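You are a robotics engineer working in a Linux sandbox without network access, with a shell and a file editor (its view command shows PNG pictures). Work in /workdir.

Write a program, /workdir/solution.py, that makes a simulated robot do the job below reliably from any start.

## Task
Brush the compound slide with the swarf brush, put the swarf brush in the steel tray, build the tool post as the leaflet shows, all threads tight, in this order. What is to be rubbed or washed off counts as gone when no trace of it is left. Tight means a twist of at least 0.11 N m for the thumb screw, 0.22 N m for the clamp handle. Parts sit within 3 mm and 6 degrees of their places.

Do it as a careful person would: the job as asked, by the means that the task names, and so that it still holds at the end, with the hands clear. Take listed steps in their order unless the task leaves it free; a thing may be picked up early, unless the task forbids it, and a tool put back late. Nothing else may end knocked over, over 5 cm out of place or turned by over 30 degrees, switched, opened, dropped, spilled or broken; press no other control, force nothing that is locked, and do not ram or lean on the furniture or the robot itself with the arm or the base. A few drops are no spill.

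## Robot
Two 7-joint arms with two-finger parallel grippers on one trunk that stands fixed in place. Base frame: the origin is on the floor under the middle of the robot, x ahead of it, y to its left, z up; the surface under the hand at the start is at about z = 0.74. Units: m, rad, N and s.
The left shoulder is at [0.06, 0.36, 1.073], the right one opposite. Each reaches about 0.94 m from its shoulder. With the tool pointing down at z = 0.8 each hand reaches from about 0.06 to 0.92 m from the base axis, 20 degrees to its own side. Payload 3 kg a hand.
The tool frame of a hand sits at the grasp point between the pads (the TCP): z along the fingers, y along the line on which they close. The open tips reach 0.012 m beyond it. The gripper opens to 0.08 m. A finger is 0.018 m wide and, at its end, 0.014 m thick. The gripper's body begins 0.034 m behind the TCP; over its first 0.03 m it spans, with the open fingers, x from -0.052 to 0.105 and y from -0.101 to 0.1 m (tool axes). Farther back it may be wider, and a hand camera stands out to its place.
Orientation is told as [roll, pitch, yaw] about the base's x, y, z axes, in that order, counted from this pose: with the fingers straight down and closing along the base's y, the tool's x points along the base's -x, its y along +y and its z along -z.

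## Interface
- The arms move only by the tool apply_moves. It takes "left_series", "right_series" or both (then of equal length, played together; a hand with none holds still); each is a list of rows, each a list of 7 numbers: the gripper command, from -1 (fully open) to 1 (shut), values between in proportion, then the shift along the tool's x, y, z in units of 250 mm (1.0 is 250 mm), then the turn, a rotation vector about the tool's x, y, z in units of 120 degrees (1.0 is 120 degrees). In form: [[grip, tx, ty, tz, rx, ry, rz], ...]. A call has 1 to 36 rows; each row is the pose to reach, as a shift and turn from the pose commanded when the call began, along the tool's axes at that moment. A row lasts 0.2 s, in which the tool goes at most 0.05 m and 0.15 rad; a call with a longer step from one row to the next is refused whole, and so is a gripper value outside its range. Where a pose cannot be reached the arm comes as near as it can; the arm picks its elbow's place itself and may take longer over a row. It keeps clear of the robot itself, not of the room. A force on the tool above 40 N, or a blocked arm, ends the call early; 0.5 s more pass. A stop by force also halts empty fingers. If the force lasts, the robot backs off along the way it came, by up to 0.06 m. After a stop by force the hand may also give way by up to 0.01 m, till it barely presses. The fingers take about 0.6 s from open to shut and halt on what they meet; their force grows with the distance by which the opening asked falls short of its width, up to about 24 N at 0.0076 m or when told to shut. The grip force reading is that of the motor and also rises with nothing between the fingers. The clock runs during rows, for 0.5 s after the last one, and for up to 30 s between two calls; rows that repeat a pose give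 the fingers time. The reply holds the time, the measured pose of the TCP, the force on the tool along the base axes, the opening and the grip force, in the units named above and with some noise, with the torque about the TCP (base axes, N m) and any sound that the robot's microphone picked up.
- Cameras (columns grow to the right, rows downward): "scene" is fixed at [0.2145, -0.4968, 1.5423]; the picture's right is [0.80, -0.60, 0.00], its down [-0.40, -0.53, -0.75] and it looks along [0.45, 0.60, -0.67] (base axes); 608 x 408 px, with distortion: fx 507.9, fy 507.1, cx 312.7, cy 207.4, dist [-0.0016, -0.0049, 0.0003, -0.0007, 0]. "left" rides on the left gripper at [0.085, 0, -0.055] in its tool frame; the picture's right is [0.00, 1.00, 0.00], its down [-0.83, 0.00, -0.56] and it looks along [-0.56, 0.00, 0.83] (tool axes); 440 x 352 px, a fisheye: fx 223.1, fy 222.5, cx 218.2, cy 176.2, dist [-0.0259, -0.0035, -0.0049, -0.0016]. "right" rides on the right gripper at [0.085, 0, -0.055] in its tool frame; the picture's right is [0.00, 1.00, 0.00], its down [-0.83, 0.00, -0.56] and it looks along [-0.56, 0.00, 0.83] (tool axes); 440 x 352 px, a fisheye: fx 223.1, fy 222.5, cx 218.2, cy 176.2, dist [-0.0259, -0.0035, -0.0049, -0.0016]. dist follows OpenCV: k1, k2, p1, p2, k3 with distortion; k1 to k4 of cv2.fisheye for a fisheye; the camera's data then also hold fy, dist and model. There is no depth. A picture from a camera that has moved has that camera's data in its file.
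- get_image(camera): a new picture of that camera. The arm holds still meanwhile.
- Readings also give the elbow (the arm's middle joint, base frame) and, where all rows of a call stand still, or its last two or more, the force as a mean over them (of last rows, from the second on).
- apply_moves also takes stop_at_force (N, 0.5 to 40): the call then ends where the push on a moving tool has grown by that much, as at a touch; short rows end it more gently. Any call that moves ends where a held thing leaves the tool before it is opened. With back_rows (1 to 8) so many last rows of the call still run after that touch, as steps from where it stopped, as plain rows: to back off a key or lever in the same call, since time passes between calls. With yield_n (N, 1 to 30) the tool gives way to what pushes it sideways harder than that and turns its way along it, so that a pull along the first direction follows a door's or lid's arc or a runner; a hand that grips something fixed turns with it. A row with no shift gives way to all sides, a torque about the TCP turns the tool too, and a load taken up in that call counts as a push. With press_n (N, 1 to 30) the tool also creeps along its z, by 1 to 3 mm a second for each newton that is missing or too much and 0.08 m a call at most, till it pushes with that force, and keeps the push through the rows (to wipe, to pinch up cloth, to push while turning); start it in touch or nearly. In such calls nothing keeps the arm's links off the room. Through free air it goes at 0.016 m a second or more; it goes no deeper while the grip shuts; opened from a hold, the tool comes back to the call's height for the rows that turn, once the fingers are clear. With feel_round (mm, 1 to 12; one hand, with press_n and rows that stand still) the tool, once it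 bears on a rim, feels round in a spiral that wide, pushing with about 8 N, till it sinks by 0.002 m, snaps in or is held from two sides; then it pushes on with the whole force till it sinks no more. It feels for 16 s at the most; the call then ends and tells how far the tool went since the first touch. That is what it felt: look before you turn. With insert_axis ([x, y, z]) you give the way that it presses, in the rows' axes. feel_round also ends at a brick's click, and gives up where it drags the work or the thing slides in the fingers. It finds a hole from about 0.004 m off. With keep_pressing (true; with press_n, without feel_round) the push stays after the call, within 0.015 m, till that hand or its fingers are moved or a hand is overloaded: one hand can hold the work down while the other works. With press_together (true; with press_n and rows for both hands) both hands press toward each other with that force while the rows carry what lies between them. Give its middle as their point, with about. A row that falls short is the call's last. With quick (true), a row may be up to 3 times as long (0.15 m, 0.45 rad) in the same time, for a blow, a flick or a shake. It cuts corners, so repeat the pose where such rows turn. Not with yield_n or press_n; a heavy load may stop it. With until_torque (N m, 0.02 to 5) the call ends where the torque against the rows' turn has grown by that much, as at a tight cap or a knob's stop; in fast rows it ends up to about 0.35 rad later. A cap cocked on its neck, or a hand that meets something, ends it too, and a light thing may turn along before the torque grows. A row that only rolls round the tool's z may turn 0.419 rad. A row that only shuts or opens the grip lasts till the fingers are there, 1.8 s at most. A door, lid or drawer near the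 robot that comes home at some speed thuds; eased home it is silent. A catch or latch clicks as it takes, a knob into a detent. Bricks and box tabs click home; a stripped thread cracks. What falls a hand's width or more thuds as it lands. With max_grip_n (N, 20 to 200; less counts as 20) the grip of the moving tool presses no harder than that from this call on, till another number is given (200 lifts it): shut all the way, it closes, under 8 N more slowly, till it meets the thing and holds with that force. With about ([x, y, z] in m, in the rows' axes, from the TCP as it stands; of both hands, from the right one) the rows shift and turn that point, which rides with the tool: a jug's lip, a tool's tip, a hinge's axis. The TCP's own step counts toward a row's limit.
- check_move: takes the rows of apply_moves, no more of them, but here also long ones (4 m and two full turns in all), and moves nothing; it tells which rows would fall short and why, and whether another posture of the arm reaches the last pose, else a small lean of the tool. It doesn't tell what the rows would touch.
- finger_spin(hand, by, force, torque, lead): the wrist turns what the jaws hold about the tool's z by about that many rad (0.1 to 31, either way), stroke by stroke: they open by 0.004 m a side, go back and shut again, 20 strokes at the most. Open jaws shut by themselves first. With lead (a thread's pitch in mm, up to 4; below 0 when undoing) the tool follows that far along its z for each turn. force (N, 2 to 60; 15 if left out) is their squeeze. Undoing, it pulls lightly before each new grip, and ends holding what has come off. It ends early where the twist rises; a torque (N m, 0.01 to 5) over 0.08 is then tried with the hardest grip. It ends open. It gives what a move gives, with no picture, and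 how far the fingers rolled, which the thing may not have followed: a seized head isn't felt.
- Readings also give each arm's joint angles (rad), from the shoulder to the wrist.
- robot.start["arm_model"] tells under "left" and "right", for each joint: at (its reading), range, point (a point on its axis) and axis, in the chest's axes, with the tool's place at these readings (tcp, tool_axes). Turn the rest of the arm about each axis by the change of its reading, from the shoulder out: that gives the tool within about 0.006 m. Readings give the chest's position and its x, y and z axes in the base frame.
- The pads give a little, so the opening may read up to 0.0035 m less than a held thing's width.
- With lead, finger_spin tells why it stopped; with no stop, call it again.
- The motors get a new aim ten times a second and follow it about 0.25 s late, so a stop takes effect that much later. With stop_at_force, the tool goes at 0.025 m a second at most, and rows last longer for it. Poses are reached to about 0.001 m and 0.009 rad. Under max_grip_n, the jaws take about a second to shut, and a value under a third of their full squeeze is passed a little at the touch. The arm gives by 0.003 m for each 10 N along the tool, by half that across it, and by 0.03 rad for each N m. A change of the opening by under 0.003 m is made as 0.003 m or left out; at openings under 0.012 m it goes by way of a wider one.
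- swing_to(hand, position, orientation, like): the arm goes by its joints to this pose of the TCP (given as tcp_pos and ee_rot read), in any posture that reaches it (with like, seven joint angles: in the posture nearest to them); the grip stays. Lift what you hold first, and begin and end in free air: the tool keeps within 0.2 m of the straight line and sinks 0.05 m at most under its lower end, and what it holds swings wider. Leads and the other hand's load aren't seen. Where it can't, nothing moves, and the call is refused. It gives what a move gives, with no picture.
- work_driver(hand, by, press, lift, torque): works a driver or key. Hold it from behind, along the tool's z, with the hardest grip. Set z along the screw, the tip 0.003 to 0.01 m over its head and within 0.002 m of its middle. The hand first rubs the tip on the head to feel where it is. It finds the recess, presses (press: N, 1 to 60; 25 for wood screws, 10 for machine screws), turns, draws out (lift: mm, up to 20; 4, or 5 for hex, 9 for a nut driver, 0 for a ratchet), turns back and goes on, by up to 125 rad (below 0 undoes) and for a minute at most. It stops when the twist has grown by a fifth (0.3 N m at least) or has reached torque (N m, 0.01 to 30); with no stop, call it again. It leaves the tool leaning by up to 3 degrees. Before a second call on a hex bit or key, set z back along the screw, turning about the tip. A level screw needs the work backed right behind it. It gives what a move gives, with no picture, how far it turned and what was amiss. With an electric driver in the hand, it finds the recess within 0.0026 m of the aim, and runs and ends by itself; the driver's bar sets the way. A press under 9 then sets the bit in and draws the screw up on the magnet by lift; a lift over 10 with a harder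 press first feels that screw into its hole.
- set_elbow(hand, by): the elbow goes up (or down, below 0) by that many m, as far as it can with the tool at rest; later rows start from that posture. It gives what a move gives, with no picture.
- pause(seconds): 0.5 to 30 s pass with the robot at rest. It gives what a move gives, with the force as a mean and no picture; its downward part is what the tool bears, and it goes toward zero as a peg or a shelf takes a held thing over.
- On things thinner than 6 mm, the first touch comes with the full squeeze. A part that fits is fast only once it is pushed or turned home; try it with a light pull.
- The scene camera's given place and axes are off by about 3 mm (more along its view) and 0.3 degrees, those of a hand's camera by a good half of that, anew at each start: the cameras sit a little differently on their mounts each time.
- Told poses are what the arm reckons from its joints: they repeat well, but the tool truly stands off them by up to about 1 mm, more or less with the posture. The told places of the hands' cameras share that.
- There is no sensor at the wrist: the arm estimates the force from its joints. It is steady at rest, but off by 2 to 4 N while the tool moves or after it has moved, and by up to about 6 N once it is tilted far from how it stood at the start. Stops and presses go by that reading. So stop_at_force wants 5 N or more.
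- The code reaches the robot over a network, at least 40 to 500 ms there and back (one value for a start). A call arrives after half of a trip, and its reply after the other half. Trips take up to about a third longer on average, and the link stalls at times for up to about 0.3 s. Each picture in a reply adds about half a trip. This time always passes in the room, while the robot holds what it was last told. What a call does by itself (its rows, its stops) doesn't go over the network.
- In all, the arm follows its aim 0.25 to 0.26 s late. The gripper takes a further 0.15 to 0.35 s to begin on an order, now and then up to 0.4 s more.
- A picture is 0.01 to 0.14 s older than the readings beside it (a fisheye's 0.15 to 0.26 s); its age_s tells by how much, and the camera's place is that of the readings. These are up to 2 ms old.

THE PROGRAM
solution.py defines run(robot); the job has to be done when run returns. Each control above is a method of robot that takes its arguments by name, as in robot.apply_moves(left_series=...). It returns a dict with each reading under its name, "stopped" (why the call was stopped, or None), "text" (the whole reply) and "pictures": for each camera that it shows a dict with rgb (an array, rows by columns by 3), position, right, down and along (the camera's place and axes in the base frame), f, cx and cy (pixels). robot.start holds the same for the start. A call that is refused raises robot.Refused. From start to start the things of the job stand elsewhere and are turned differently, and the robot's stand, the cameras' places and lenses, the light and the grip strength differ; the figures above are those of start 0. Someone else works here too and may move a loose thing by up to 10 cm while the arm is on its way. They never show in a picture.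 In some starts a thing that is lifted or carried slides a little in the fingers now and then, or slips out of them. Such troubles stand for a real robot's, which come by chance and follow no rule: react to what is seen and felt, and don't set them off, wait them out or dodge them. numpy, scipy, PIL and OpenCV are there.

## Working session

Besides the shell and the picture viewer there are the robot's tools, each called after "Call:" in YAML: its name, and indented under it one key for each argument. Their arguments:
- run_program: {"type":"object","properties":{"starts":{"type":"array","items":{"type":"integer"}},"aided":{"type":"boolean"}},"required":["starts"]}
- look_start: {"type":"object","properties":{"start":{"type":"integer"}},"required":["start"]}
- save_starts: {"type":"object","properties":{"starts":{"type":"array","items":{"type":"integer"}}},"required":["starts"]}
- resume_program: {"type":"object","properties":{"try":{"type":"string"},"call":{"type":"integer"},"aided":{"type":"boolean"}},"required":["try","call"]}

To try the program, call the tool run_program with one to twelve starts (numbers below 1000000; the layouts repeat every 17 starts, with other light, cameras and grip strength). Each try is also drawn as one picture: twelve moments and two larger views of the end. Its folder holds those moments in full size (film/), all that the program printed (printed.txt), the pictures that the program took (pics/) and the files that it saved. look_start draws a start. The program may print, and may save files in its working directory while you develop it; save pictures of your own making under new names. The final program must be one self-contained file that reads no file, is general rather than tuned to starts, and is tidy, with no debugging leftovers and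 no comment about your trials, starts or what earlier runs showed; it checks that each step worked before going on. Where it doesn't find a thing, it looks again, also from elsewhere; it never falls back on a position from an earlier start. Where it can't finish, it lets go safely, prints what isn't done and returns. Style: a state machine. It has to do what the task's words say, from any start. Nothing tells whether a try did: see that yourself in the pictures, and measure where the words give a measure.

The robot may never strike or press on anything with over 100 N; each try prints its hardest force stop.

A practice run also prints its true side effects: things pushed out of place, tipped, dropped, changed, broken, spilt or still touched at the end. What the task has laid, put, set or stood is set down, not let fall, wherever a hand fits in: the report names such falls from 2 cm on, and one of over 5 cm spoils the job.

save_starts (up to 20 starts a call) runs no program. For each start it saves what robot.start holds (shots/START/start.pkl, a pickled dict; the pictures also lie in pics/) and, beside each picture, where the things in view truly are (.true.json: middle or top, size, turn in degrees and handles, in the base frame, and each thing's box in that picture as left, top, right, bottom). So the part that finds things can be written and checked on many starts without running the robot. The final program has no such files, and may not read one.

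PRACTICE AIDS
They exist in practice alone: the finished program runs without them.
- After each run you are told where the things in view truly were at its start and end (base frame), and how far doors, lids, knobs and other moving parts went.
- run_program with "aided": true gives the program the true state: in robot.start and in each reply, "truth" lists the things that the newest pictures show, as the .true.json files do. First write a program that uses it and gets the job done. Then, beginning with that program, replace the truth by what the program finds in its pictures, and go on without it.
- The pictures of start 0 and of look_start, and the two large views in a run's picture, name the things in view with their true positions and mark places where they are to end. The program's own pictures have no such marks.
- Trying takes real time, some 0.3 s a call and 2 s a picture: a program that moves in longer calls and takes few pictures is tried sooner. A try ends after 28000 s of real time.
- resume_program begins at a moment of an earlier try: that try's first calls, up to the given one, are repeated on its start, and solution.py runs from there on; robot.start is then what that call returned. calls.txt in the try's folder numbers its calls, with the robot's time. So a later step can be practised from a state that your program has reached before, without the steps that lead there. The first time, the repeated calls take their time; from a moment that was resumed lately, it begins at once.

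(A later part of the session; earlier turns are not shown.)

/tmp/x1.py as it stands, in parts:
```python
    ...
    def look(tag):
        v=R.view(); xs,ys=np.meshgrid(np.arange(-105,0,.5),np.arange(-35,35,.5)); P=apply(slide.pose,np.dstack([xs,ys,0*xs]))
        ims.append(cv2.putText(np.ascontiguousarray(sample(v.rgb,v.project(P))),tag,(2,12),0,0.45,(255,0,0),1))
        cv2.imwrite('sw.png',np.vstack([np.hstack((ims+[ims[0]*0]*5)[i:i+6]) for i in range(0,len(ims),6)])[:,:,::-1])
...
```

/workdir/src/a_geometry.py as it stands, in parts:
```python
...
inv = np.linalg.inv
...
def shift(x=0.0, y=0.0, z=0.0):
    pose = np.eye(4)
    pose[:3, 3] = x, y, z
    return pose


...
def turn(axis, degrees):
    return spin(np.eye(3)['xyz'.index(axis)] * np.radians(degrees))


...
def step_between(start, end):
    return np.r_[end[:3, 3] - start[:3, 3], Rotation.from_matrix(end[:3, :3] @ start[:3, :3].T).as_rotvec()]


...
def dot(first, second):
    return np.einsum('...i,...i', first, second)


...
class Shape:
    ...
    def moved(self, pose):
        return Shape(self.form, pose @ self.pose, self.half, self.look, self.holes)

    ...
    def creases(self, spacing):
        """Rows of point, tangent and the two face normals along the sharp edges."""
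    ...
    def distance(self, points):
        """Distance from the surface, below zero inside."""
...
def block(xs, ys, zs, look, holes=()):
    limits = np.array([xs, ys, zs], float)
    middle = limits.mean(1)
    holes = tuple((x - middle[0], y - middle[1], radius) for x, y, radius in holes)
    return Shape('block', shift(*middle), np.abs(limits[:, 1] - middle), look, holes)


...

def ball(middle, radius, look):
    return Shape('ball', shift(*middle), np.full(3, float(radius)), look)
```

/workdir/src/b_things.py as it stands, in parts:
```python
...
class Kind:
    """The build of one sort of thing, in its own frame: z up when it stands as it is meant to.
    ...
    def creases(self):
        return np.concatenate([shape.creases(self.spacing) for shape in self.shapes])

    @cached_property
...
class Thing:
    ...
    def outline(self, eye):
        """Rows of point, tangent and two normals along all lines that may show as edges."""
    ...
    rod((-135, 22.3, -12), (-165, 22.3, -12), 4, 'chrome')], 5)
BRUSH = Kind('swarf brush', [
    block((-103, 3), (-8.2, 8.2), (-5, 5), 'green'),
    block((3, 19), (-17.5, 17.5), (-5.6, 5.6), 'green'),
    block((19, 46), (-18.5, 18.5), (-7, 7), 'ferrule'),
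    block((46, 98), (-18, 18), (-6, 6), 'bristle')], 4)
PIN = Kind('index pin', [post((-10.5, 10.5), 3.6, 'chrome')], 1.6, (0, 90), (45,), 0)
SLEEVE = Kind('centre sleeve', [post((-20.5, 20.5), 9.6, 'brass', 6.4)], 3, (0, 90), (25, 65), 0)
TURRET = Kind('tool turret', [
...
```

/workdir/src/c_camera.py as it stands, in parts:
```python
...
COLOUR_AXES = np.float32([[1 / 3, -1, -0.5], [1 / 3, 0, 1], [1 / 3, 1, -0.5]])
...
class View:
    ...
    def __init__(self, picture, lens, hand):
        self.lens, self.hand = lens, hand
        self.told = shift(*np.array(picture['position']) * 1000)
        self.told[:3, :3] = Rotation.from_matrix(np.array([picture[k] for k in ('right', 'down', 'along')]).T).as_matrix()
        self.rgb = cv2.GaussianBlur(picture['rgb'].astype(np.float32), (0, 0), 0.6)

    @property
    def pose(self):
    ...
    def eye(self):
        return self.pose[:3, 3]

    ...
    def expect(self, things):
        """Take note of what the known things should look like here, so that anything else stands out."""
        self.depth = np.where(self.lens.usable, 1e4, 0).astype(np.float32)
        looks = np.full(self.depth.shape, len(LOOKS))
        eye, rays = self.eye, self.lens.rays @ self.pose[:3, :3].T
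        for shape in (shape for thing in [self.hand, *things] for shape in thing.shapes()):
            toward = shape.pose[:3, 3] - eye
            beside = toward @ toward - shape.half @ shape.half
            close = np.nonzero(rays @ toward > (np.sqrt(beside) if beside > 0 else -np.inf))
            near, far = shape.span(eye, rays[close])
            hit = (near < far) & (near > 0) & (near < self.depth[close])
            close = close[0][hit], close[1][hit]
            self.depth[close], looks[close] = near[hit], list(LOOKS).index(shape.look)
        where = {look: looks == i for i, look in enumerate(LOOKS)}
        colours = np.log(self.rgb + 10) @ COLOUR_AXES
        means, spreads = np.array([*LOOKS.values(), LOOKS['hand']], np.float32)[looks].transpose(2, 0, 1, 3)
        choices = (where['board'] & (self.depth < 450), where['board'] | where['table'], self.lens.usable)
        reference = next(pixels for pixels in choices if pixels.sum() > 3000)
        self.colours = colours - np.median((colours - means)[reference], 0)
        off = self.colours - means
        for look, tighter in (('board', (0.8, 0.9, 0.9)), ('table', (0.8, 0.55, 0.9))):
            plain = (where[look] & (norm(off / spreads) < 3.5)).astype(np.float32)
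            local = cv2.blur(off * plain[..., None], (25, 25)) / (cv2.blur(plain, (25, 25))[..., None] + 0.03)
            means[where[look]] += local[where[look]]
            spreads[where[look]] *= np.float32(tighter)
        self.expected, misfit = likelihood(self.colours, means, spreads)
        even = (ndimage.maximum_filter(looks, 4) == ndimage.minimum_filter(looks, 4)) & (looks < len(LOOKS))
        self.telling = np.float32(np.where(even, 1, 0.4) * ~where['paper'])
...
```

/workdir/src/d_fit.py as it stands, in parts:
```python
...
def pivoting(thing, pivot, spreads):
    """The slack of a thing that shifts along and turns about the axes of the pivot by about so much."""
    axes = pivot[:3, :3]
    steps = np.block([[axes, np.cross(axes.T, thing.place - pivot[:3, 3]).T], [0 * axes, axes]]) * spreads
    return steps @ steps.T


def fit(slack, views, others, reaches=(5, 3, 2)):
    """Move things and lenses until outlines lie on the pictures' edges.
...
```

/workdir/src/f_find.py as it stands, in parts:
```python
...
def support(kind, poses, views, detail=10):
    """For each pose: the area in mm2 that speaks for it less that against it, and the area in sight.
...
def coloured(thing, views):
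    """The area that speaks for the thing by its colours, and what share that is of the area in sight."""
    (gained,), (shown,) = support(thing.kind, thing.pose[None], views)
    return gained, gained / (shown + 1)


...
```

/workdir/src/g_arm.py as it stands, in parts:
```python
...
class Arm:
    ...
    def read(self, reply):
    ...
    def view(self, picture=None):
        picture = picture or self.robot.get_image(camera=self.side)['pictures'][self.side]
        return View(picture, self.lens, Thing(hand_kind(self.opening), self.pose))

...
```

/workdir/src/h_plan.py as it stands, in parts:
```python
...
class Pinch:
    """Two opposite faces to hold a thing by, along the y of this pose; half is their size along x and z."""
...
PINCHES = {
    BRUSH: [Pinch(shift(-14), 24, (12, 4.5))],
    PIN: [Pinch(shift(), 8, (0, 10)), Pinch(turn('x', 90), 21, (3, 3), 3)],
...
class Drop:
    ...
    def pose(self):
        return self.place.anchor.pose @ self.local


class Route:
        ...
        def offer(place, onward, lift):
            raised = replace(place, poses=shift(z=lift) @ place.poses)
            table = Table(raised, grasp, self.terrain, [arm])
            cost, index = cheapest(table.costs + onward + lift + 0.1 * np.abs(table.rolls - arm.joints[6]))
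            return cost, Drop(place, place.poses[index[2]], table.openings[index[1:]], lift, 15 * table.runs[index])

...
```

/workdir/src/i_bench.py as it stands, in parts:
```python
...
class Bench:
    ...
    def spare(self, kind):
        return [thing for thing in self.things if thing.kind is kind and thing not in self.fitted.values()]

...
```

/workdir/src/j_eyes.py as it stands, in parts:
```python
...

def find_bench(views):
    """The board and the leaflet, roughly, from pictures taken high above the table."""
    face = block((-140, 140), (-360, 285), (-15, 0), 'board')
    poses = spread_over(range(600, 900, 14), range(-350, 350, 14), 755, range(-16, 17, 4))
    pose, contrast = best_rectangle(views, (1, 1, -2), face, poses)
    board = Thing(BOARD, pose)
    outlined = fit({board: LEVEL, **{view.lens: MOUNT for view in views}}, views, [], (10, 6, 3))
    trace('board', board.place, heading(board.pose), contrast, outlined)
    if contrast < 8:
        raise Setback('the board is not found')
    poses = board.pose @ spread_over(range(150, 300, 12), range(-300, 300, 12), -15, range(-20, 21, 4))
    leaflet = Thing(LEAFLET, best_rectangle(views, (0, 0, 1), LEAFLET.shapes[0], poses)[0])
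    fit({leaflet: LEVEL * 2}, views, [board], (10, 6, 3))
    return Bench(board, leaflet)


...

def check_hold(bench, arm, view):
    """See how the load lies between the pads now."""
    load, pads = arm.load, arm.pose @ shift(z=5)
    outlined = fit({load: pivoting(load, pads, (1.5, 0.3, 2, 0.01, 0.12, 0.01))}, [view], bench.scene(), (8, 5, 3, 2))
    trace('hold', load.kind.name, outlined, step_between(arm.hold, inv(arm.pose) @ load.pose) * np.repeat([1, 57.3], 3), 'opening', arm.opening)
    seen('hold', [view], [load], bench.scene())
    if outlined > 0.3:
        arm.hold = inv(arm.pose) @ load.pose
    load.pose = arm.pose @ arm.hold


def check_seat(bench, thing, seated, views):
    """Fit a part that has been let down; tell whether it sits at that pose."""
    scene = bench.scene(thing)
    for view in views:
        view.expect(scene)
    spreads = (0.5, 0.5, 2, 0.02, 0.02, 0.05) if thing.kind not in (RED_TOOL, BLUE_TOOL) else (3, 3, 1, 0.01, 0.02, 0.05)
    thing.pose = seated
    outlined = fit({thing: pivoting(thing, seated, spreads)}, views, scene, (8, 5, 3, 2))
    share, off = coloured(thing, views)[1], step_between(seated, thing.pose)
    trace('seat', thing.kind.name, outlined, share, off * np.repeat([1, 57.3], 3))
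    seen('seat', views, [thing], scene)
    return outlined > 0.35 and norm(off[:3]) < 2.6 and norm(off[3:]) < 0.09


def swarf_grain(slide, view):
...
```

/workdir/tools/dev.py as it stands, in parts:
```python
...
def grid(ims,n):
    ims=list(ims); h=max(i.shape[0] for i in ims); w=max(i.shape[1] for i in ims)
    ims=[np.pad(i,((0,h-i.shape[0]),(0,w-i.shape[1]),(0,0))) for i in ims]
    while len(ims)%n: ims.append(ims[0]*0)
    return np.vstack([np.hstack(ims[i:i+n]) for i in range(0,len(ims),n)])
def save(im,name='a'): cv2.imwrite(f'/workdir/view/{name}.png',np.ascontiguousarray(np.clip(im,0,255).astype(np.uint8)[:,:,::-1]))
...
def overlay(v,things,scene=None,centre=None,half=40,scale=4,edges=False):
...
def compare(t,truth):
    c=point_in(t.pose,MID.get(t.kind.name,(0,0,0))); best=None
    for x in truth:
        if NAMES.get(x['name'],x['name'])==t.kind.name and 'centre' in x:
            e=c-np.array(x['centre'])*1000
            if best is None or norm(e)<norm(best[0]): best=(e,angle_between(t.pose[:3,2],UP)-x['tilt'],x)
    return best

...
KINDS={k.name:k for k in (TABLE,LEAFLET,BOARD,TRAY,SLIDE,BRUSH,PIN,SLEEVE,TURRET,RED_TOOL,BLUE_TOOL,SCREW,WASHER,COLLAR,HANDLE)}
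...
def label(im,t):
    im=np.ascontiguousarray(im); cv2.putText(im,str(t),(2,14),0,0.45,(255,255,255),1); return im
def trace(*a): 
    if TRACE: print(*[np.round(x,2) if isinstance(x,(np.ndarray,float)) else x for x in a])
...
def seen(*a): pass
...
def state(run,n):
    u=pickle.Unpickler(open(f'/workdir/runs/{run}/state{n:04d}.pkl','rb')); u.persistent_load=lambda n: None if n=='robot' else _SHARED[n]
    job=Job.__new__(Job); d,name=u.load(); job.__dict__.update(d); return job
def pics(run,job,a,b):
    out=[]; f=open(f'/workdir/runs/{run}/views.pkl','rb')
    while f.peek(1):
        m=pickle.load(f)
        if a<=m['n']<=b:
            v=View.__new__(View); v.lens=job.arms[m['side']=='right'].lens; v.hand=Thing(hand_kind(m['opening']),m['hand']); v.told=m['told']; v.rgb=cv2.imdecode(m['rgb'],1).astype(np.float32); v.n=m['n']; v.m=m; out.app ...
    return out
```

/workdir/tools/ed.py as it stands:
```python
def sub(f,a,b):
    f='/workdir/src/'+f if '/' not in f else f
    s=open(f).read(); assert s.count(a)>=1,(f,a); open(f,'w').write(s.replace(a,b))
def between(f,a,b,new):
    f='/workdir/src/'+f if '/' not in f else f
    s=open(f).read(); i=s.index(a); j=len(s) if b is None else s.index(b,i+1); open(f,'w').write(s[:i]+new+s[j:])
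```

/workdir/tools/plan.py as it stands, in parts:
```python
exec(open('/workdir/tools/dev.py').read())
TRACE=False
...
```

View /workdir/view/a.png

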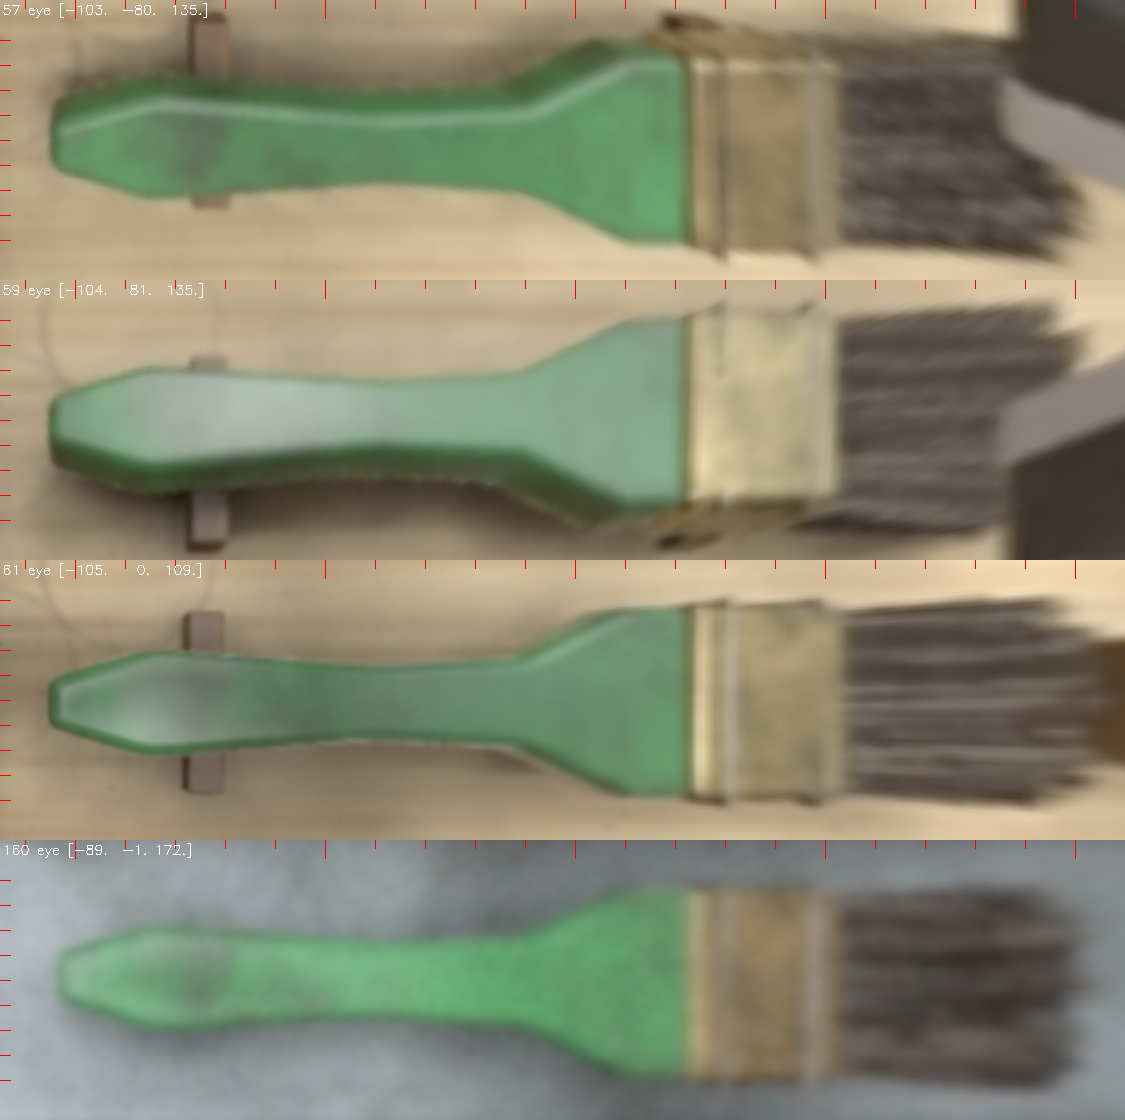

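```bash
cd /workdir && export OMP_NUM_THREADS=1 && cat > /tmp/e3.py <<'EOF'
exec(open('/workdir/tools/ed.py').read())
sub('a_geometry.py','''def ball(middle, radius, look):''','''def flanks(outline, zs, look):
    """Blocks along both sides of an outline, which is given as pairs of x and half the width."""
    shapes = []
    for ((x0, y0), (x1, y1)), side in itertools.product(zip(outline, outline[1:]), (-1, 1)):
        along = shift(x0, side * y0) @ turn('z', side * np.degrees(np.arctan2(y1 - y0, x1 - x0)))
        shapes.append(block((0, np.hypot(x1 - x0, y1 - y0)), (0, -side * 1.4 * min(y0, y1)), zs, look).moved(along))
    return shapes


def ball(middle, radius, look):''')
sub('b_things.py','''        return np.concatenate([shape.creases(self.spacing) for shape in self.shapes])
''','''        """The sharp edges, without those where a shape runs flush into another of its look."""
        kept = []
        for shape in self.shapes:
            rows, alike = shape.creases(self.spacing), [other for other in self.shapes if other.look == shape.look]
            points, _, first, second = rows.transpose(1, 0, 2)
            ahead, left, right = (np.min([other.distance(points + 0.3 * way) for other in alike], 0) < 0
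                                  for way in (first + second, first - second, second - first))
            kept.append(rows[ahead | ~(left | right) | (dot(first, second) > 0.5)])
        return np.concatenate(kept)
''')
between('b_things.py',"BRUSH = Kind(","PIN = Kind(",'''BRUSH = Kind('swarf brush', [
    block((-104, 6), (-4.6, 4.6), (-5, 5), 'green'),
    *flanks([(-104, 4.6), (-86, 9.7), (-41, 7), (-13, 8.2), (6, 17.6)], (-5, 5), 'green'),
    block((6, 19), (-17.6, 17.6), (-5, 5), 'green'),
    block((19, 46), (-18.5, 18.5), (-7, 7), 'ferrule'),
    block((46, 98), (-18, 18), (-6, 6), 'bristle')], 4)
''')
sub('h_plan.py','BRUSH: [Pinch(shift(-14), 24, (12, 4.5))]','BRUSH: [Pinch(shift(-28), 17.8, (12, 4.5))]')
sub('c_camera.py','''        self.rgb = cv2.GaussianBlur(picture['rgb'].astype(np.float32), (0, 0), 0.6)
''','''        self.rgb = cv2.GaussianBlur(picture['rgb'].astype(np.float32), (0, 0), 0.6)
        self.colours = None
''')
sub('c_camera.py','''        colours = np.log(self.rgb + 10) @ COLOUR_AXES
''','')
sub('c_camera.py','''        choices = (where['board'] & (self.depth < 450), where['board'] | where['table'], self.lens.usable)
        reference = next(pixels for pixels in choices if pixels.sum() > 3000)
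        self.colours = colours - np.median((colours - means)[reference], 0)
''','''        if self.colours is None:
            choices = (where['board'] & (self.depth < 450), where['board'] | where['table'], self.lens.usable)
            reference = next(pixels for pixels in choices if pixels.sum() > 3000)
            colours = np.log(self.rgb + 10) @ COLOUR_AXES
            self.colours = colours - np.median((colours - means)[reference], 0)
''')
sub('c_camera.py','''so that anything else stands out."""''','''so that anything else stands out.

        The first call also finds the colour of the light, from where the board should be bare.
        """''')
between('j_eyes.py','def check_hold(','def check_seat(','''def check_hold(bench, arm, view):
    """See whether the load lies between the pads as it did, or else how; tell whether it is made out."""
    load, pads, scene = arm.load, arm.pose @ shift(z=4), bench.scene(arm.load)
    view.expect(bench.scene())
    view.expect(scene)

    def tried(pose, spreads, reaches):
        thing = Thing(load.kind, pose)
        outlined = fit({thing: pivoting(thing, pads, spreads)}, [view], scene, reaches)
        return outlined + 0.3 * coloured(thing, [view])[1], thing.pose

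    kept = tried(load.pose, (0.25, 0.25, 0.25, 0.005, 0.004, 0.005), (3, 2))
    slides = [pads @ shift(x, 0, z) @ turn('y', angle) @ inv(pads) @ load.pose
              for x in (-12, -6, 0, 6, 12) for z in (-4, 0, 4, 8) for angle in range(-48, 49, 6)]
    gained, shown = support(load.kind, np.array(slides), [view], 3)
    starts = [load.pose] + [slides[i] for i in np.argsort(-gained / (shown + shown.mean()))[:3]]
    slid = max((tried(pose, (2, 0.3, 2, 0.01, 0.12, 0.01), (8, 5, 3, 2)) for pose in starts), key=lambda offer: offer[0])
    merit, load.pose = slid if slid[0] > kept[0] + SLIP_PROOF else kept
    trace('hold', load.kind.name, 'kept', kept[0], 'slid', slid[0], step_between(np.eye(4), inv(pads) @ slid[1] @ inv(arm.pose @ arm.hold) @ pads)[[0, 2, 4]] * (1, 1, 57.3), 'SLID' if merit != kept[0] else '', 'opening', arm.opening)
    seen('hold', [view], [load], scene)
    arm.hold = inv(arm.pose) @ load.pose
    return merit > 0.35


''')
sub('j_eyes.py','''def find_bench(views):''','''SLIP_PROOF = 0.15


def find_bench(views):''')
sub('/workdir/tools/dev.py',"v.n=m['n'];","v.n=m['n']; v.colours=None;")
EOF
python3 /tmp/e3.py; cat > tools/holds.py <<'EOF'
exec(open('/workdir/tools/dev.py').read())
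run=sys.argv[1]; lo,hi=(int(x) for x in sys.argv[2:4]); want=sys.argv[4] if len(sys.argv)>4 else ''
states=sorted(int(f[-8:-4]) for f in glob.glob(f'/workdir/runs/{run}/state*.pkl')); ims=[]; last=None
job=state(run,states[2])
for v in pics(run,job,lo,hi):
    m=v.m
    if not m['load']: last=None; continue
    if want not in m['load']: continue
    j=state(run,max(s for s in states if s<v.n)); arm=j.arms[m['side']=='right']; b=j.bench
    for t in b.things: t.kind=KINDS[t.kind.name]
    hold=m['hold'] if last is None else last
    arm.told=m['hand']@inv(arm.offset); arm.hold=hold; arm.opening=m['opening']
    arm.load=b.spare(KINDS[m['load']])[0]; arm.load.pose=arm.pose@hold
    ims.append(label(overlay(v,[arm.load],centre=arm.load.place,half=45 if arm.load.kind.radius<45 else 120,scale=200/90 if arm.load.kind.radius<45 else 200/240),v.n))
    print(v.n,end=' '); ok=check_hold(b,arm,v); last=arm.hold; e=compare(arm.load,m['truth'])
    if e: print('        err',e[0],round(e[1],1),ok)
save(grid(ims,8))
EOF
python3 tools/holds.py 023_start3 31 640 | paste - - | sed 's/  */ /g; s/opening//; s/hold //' | cut -c1-150
```

```text
93 swarf brush kept 0.6 slid 0.73 [ 0.3 -0.55 0.12]  22.7	 err [0.92 3.66 0.61] 0.9 True
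95 swarf brush kept 0.44 slid 0.61 [0.05 0.08 0.61] SLID  22.7	 err [-1.48 1.77 2.26] 0.5 True
97 swarf brush kept 0.66 slid 0.69 [ 0.51 -0.27 -0.21]  22.7	 err [-1.91 1.32 1.98] 0.6 True
104 swarf brush kept 0.42 slid 0.47 [-0.31 -0.19 -1.95]  17.0	 err [-2.12 1.1 5.36] 7.4 True
111 swarf brush kept 0.44 slid 0.54 [-0.69 0.97 -2.81]  17.0	 err [-2.78 1.72 5.76] 7.5 True
118 swarf brush kept 0.46 slid 0.5 [ 12.98 3.03 -44.96]  17.0	 err [-2.53 1.1 5.56] 7.6 True
125 swarf brush kept 0.46 slid 0.52 [ 0.18 -0.33 -2.16]  17.0	 err [-2.09 1.55 5.14] 8.4 True
132 swarf brush kept 0.45 slid 0.51 [-0.29 -0.61 -2.55]  17.0	 err [-2.14 1.39 5.21] 8.0 True
134 swarf brush kept 0.41 slid 0.48 [ 0.46 1.19 -1.27]  17.0	 err [-4.69 0.87 3.48] -8.8 True
137 swarf brush kept 0.46 slid 0.61 [ 0.45 1.29 -1.44] SLID  17.0	 err [-4.91 1.41 1.63] -7.7 True
143 swarf brush kept 0.51 slid 0.63 [-0.77 -0.35 0.7 ]  17.0	 err [-4.25 0.78 1.29] -1.9 True
194 swarf brush kept 0.69 slid 0.78 [-1.24 -0.74 0.37]  23.0	 err [-3.1 1.55 0.23] -0.9 True
196 swarf brush kept 0.61 slid 0.74 [-1.45 -0.95 0.56]  23.0	 err [-3.22 1.34 1.31] 0.7 True
199 swarf brush kept 0.71 slid 0.8 [ 0.7 -1.21 -0.68]  23.0	 err [-2.7 1.38 1.26] -0.0 True
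250 swarf brush kept 0.71 slid 0.79 [ 1.37 -1.31 0.22]  23.0	 err [-3.32 1.54 1.25] -0.9 True
252 swarf brush kept 0.64 slid 0.76 [-1.43 -1.01 0.66]  23.0	 err [-2.97 0.99 1.05] -0.9 True
255 swarf brush kept 0.78 slid 0.83 [ 0.06 -0.77 -0.15]  23.0	 err [-2.81 1.53 1.25] 0.7 True
307 swarf brush kept 0.78 slid 0.83 [ 0.59 -0.34 0.77]  23.0	 err [-1.15 -0.25 0.61] -0.8 True
309 swarf brush kept 0.78 slid 0.8 [0.13 0.33 0.41]  23.0	 err [-0.89 0.45 1.29] 0.4 True
332 index pin kept 0.67 slid 0.82 [ 0.74 1.11 -3.64]  6.4	 err [-0.07 0.56 -0.37] 0.2 True
334 index pin kept 0.57 slid 0.78 [ 0.73 0.94 -2.13] SLID  6.4	 err [-0.21 0.08 -1.35] -1.5 True
355 centre sleeve kept 0.9 slid 0.96 [-0.58 0.3 1.59]  19.2	 err [ 0.19 0.73 -0.32] 0.2 True
357 centre sleeve kept 0.8 slid 0.86 [-0.73 0.34 1.51]  19.2	 err [ 0.23 0.84 -0.43] -0.4 True
380 tool turret kept 0.98 slid 0.98 [-0.03 0.05 0.01]  57.6	 err [1.16 0.74 0.08] 0.3 True
382 tool turret kept 0.93 slid 0.93 [-0.11 -0.22 -0.18]  57.6	 err [ 0.67 -0.14 0.12] 0.1 True
406 red tool kept 0.55 slid 0.53 [-0.5 -0.83 -2.04]  11.8	 err [-0.22 0.64 -0.68] 0.1 True
408 red tool kept 0.72 slid 0.79 [-0.49 -0.91 0.07]  11.8	 err [-0.05 -0.2 0.24] 0.2 True
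433 blue tool kept 1.09 slid 1.1 [-0.12 0.12 -0.16]  11.8	 err [ 1.07 -0.05 0.1 ] 0.3 True
435 blue tool kept 1.03 slid 1.05 [-0.27 -0.11 -0.18]  11.8	 err [1.5 0.65 0.04] -0.6 True
459 thumb screw kept 0.74 slid 0.99 [-6.68 6.3 14.29] SLID  16.6	 err [ 5.32 3.57 -7.56] -15.3 True
462 thumb screw kept 0.94 slid 0.97 [ 0.72 -0.48 -0.37]  16.6	 err [ 4.64 4.42 -7.25] 8.6 True
465 thumb screw kept 0.86 slid 0.88 [ 0.52 -0.44 -0.19]  16.6	 err [ 3.68 6.16 -7.27] 11.4 True
524 thumb screw kept 0.65 slid 0.75 [-0.23 -0.06 -3.1 ]  17.0	 err [ 0.06 -0.12 0.16] -0.7 True
526 thumb screw kept 0.54 slid 0.65 [ 0.15 0.13 -2.48]  17.0	 err [-0.47 -0.15 0.29] 0.5 True
610 thumb screw kept 0.26 slid 0.49 [ -0.1 7.86 -41.54] SLID  18.6	 err [ -4.56 -8.54 -19.22] -44.2 True
612 thumb screw kept 0.26 slid 0.41 [-0.38 -0.81 -1.81] SLID  18.6	 err [ 7.03 21.55 -1.14] -0.8 True
614 thumb screw kept 0.38 slid 0.39 [ 0.15 -0.19 -0.03]  18.6	 err [ 6.74 21.02 0.97] 5.1 True
```

View /workdir/view/a.png

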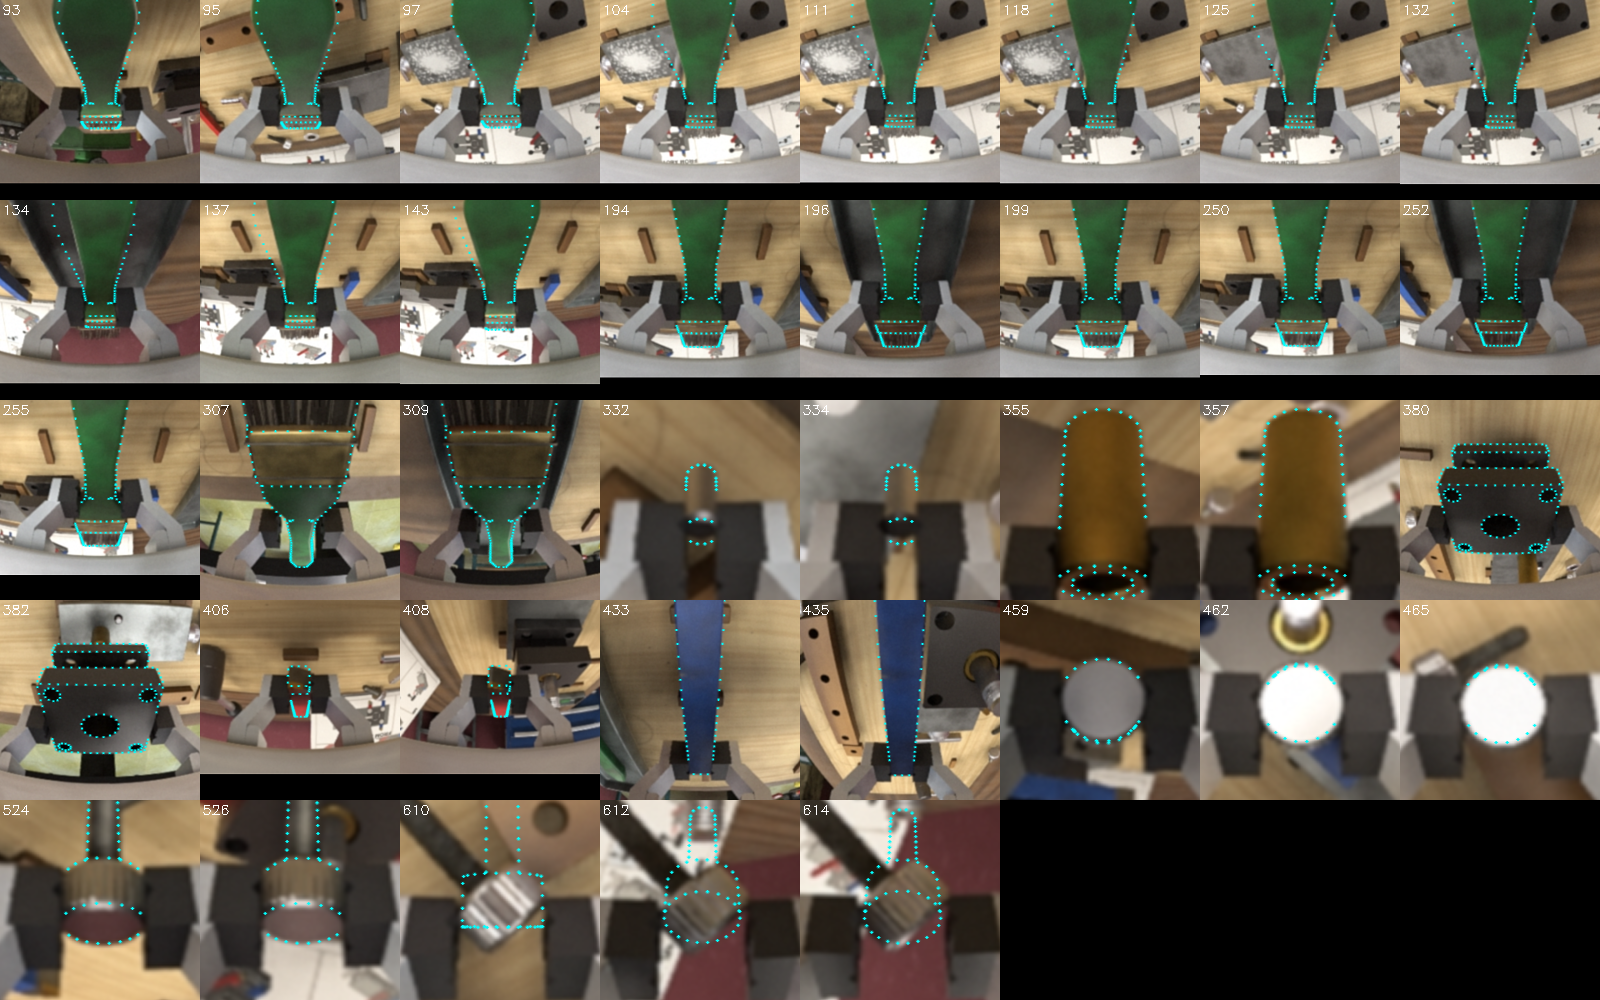

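```bash
cd /workdir && ls -la src tools && wc -l src/*
```

```text
src:
total 132
drwxr-xr-x  2 agent agent  4096 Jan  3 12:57 .
drwxr-xr-x 10 agent agent  4096 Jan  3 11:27 ..
-rw-r--r--  1 agent agent  9795 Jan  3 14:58 a_geometry.py
-rw-r--r--  1 agent agent  6726 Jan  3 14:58 b_things.py
-rw-r--r--  1 agent agent  7975 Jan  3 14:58 c_camera.py
-rw-r--r--  1 agent agent  4765 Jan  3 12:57 d_fit.py
-rw-r--r--  1 agent agent  1862 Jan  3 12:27 e_hand.py
-rw-r--r--  1 agent agent 14400 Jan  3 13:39 f_find.py
-rw-r--r--  1 agent agent 11009 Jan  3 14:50 g_arm.py
-rw-r--r--  1 agent agent 12439 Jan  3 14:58 h_plan.py
-rw-r--r--  1 agent agent  6067 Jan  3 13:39 i_bench.py
-rw-r--r--  1 agent agent  7552 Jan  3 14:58 j_eyes.py
-rw-r--r--  1 agent agent 12633 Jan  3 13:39 k_work.py
-rw-r--r--  1 agent agent  7140 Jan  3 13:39 l_job.py

tools:
total 80
drwxr-xr-x  3 agent agent 4096 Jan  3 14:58 .
drwxr-xr-x 10 agent agent 4096 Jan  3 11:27 ..
drwxr-xr-x  2 agent agent 4096 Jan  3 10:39 __pycache__
-rw-r--r--  1 agent agent  595 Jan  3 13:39 build.py
-rw-r--r--  1 agent agent 2460 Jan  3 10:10 cam.py
-rw-r--r--  1 agent agent  616 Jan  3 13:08 cat.py
-rw-r--r--  1 agent agent 7334 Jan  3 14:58 dev.py
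-rw-r--r--  1 agent agent  332 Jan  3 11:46 ed.py
-rw-r--r--  1 agent agent 1070 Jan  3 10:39 ex.py
-rw-r--r--  1 agent agent 1061 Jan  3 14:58 holds.py
-rw-r--r--  1 agent agent 5001 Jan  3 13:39 hooks.py
-rwxr-xr-x  1 agent agent  247 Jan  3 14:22 lg.sh
-rw-r--r--  1 agent agent 2074 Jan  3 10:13 meas.py
-rw-r--r--  1 agent agent 3291 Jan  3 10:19 mv.py
-rw-r--r--  1 agent agent 2189 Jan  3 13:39 plan.py
-rw-r--r--  1 agent agent  868 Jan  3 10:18 show.py
-rw-r--r--  1 agent agent  245 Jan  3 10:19 sw.py
-rw-r--r--  1 agent agent  650 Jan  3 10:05 truth.py
   236 src/a_geometry.py
   135 src/b_things.py
   150 src/c_camera.py
    91 src/d_fit.py
    32 src/e_hand.py
   286 src/f_find.py
   197 src/g_arm.py
   249 src/h_plan.py
   125 src/i_bench.py
   140 src/j_eyes.py
   234 src/k_work.py
   181 src/l_job.py
  2056 total
```

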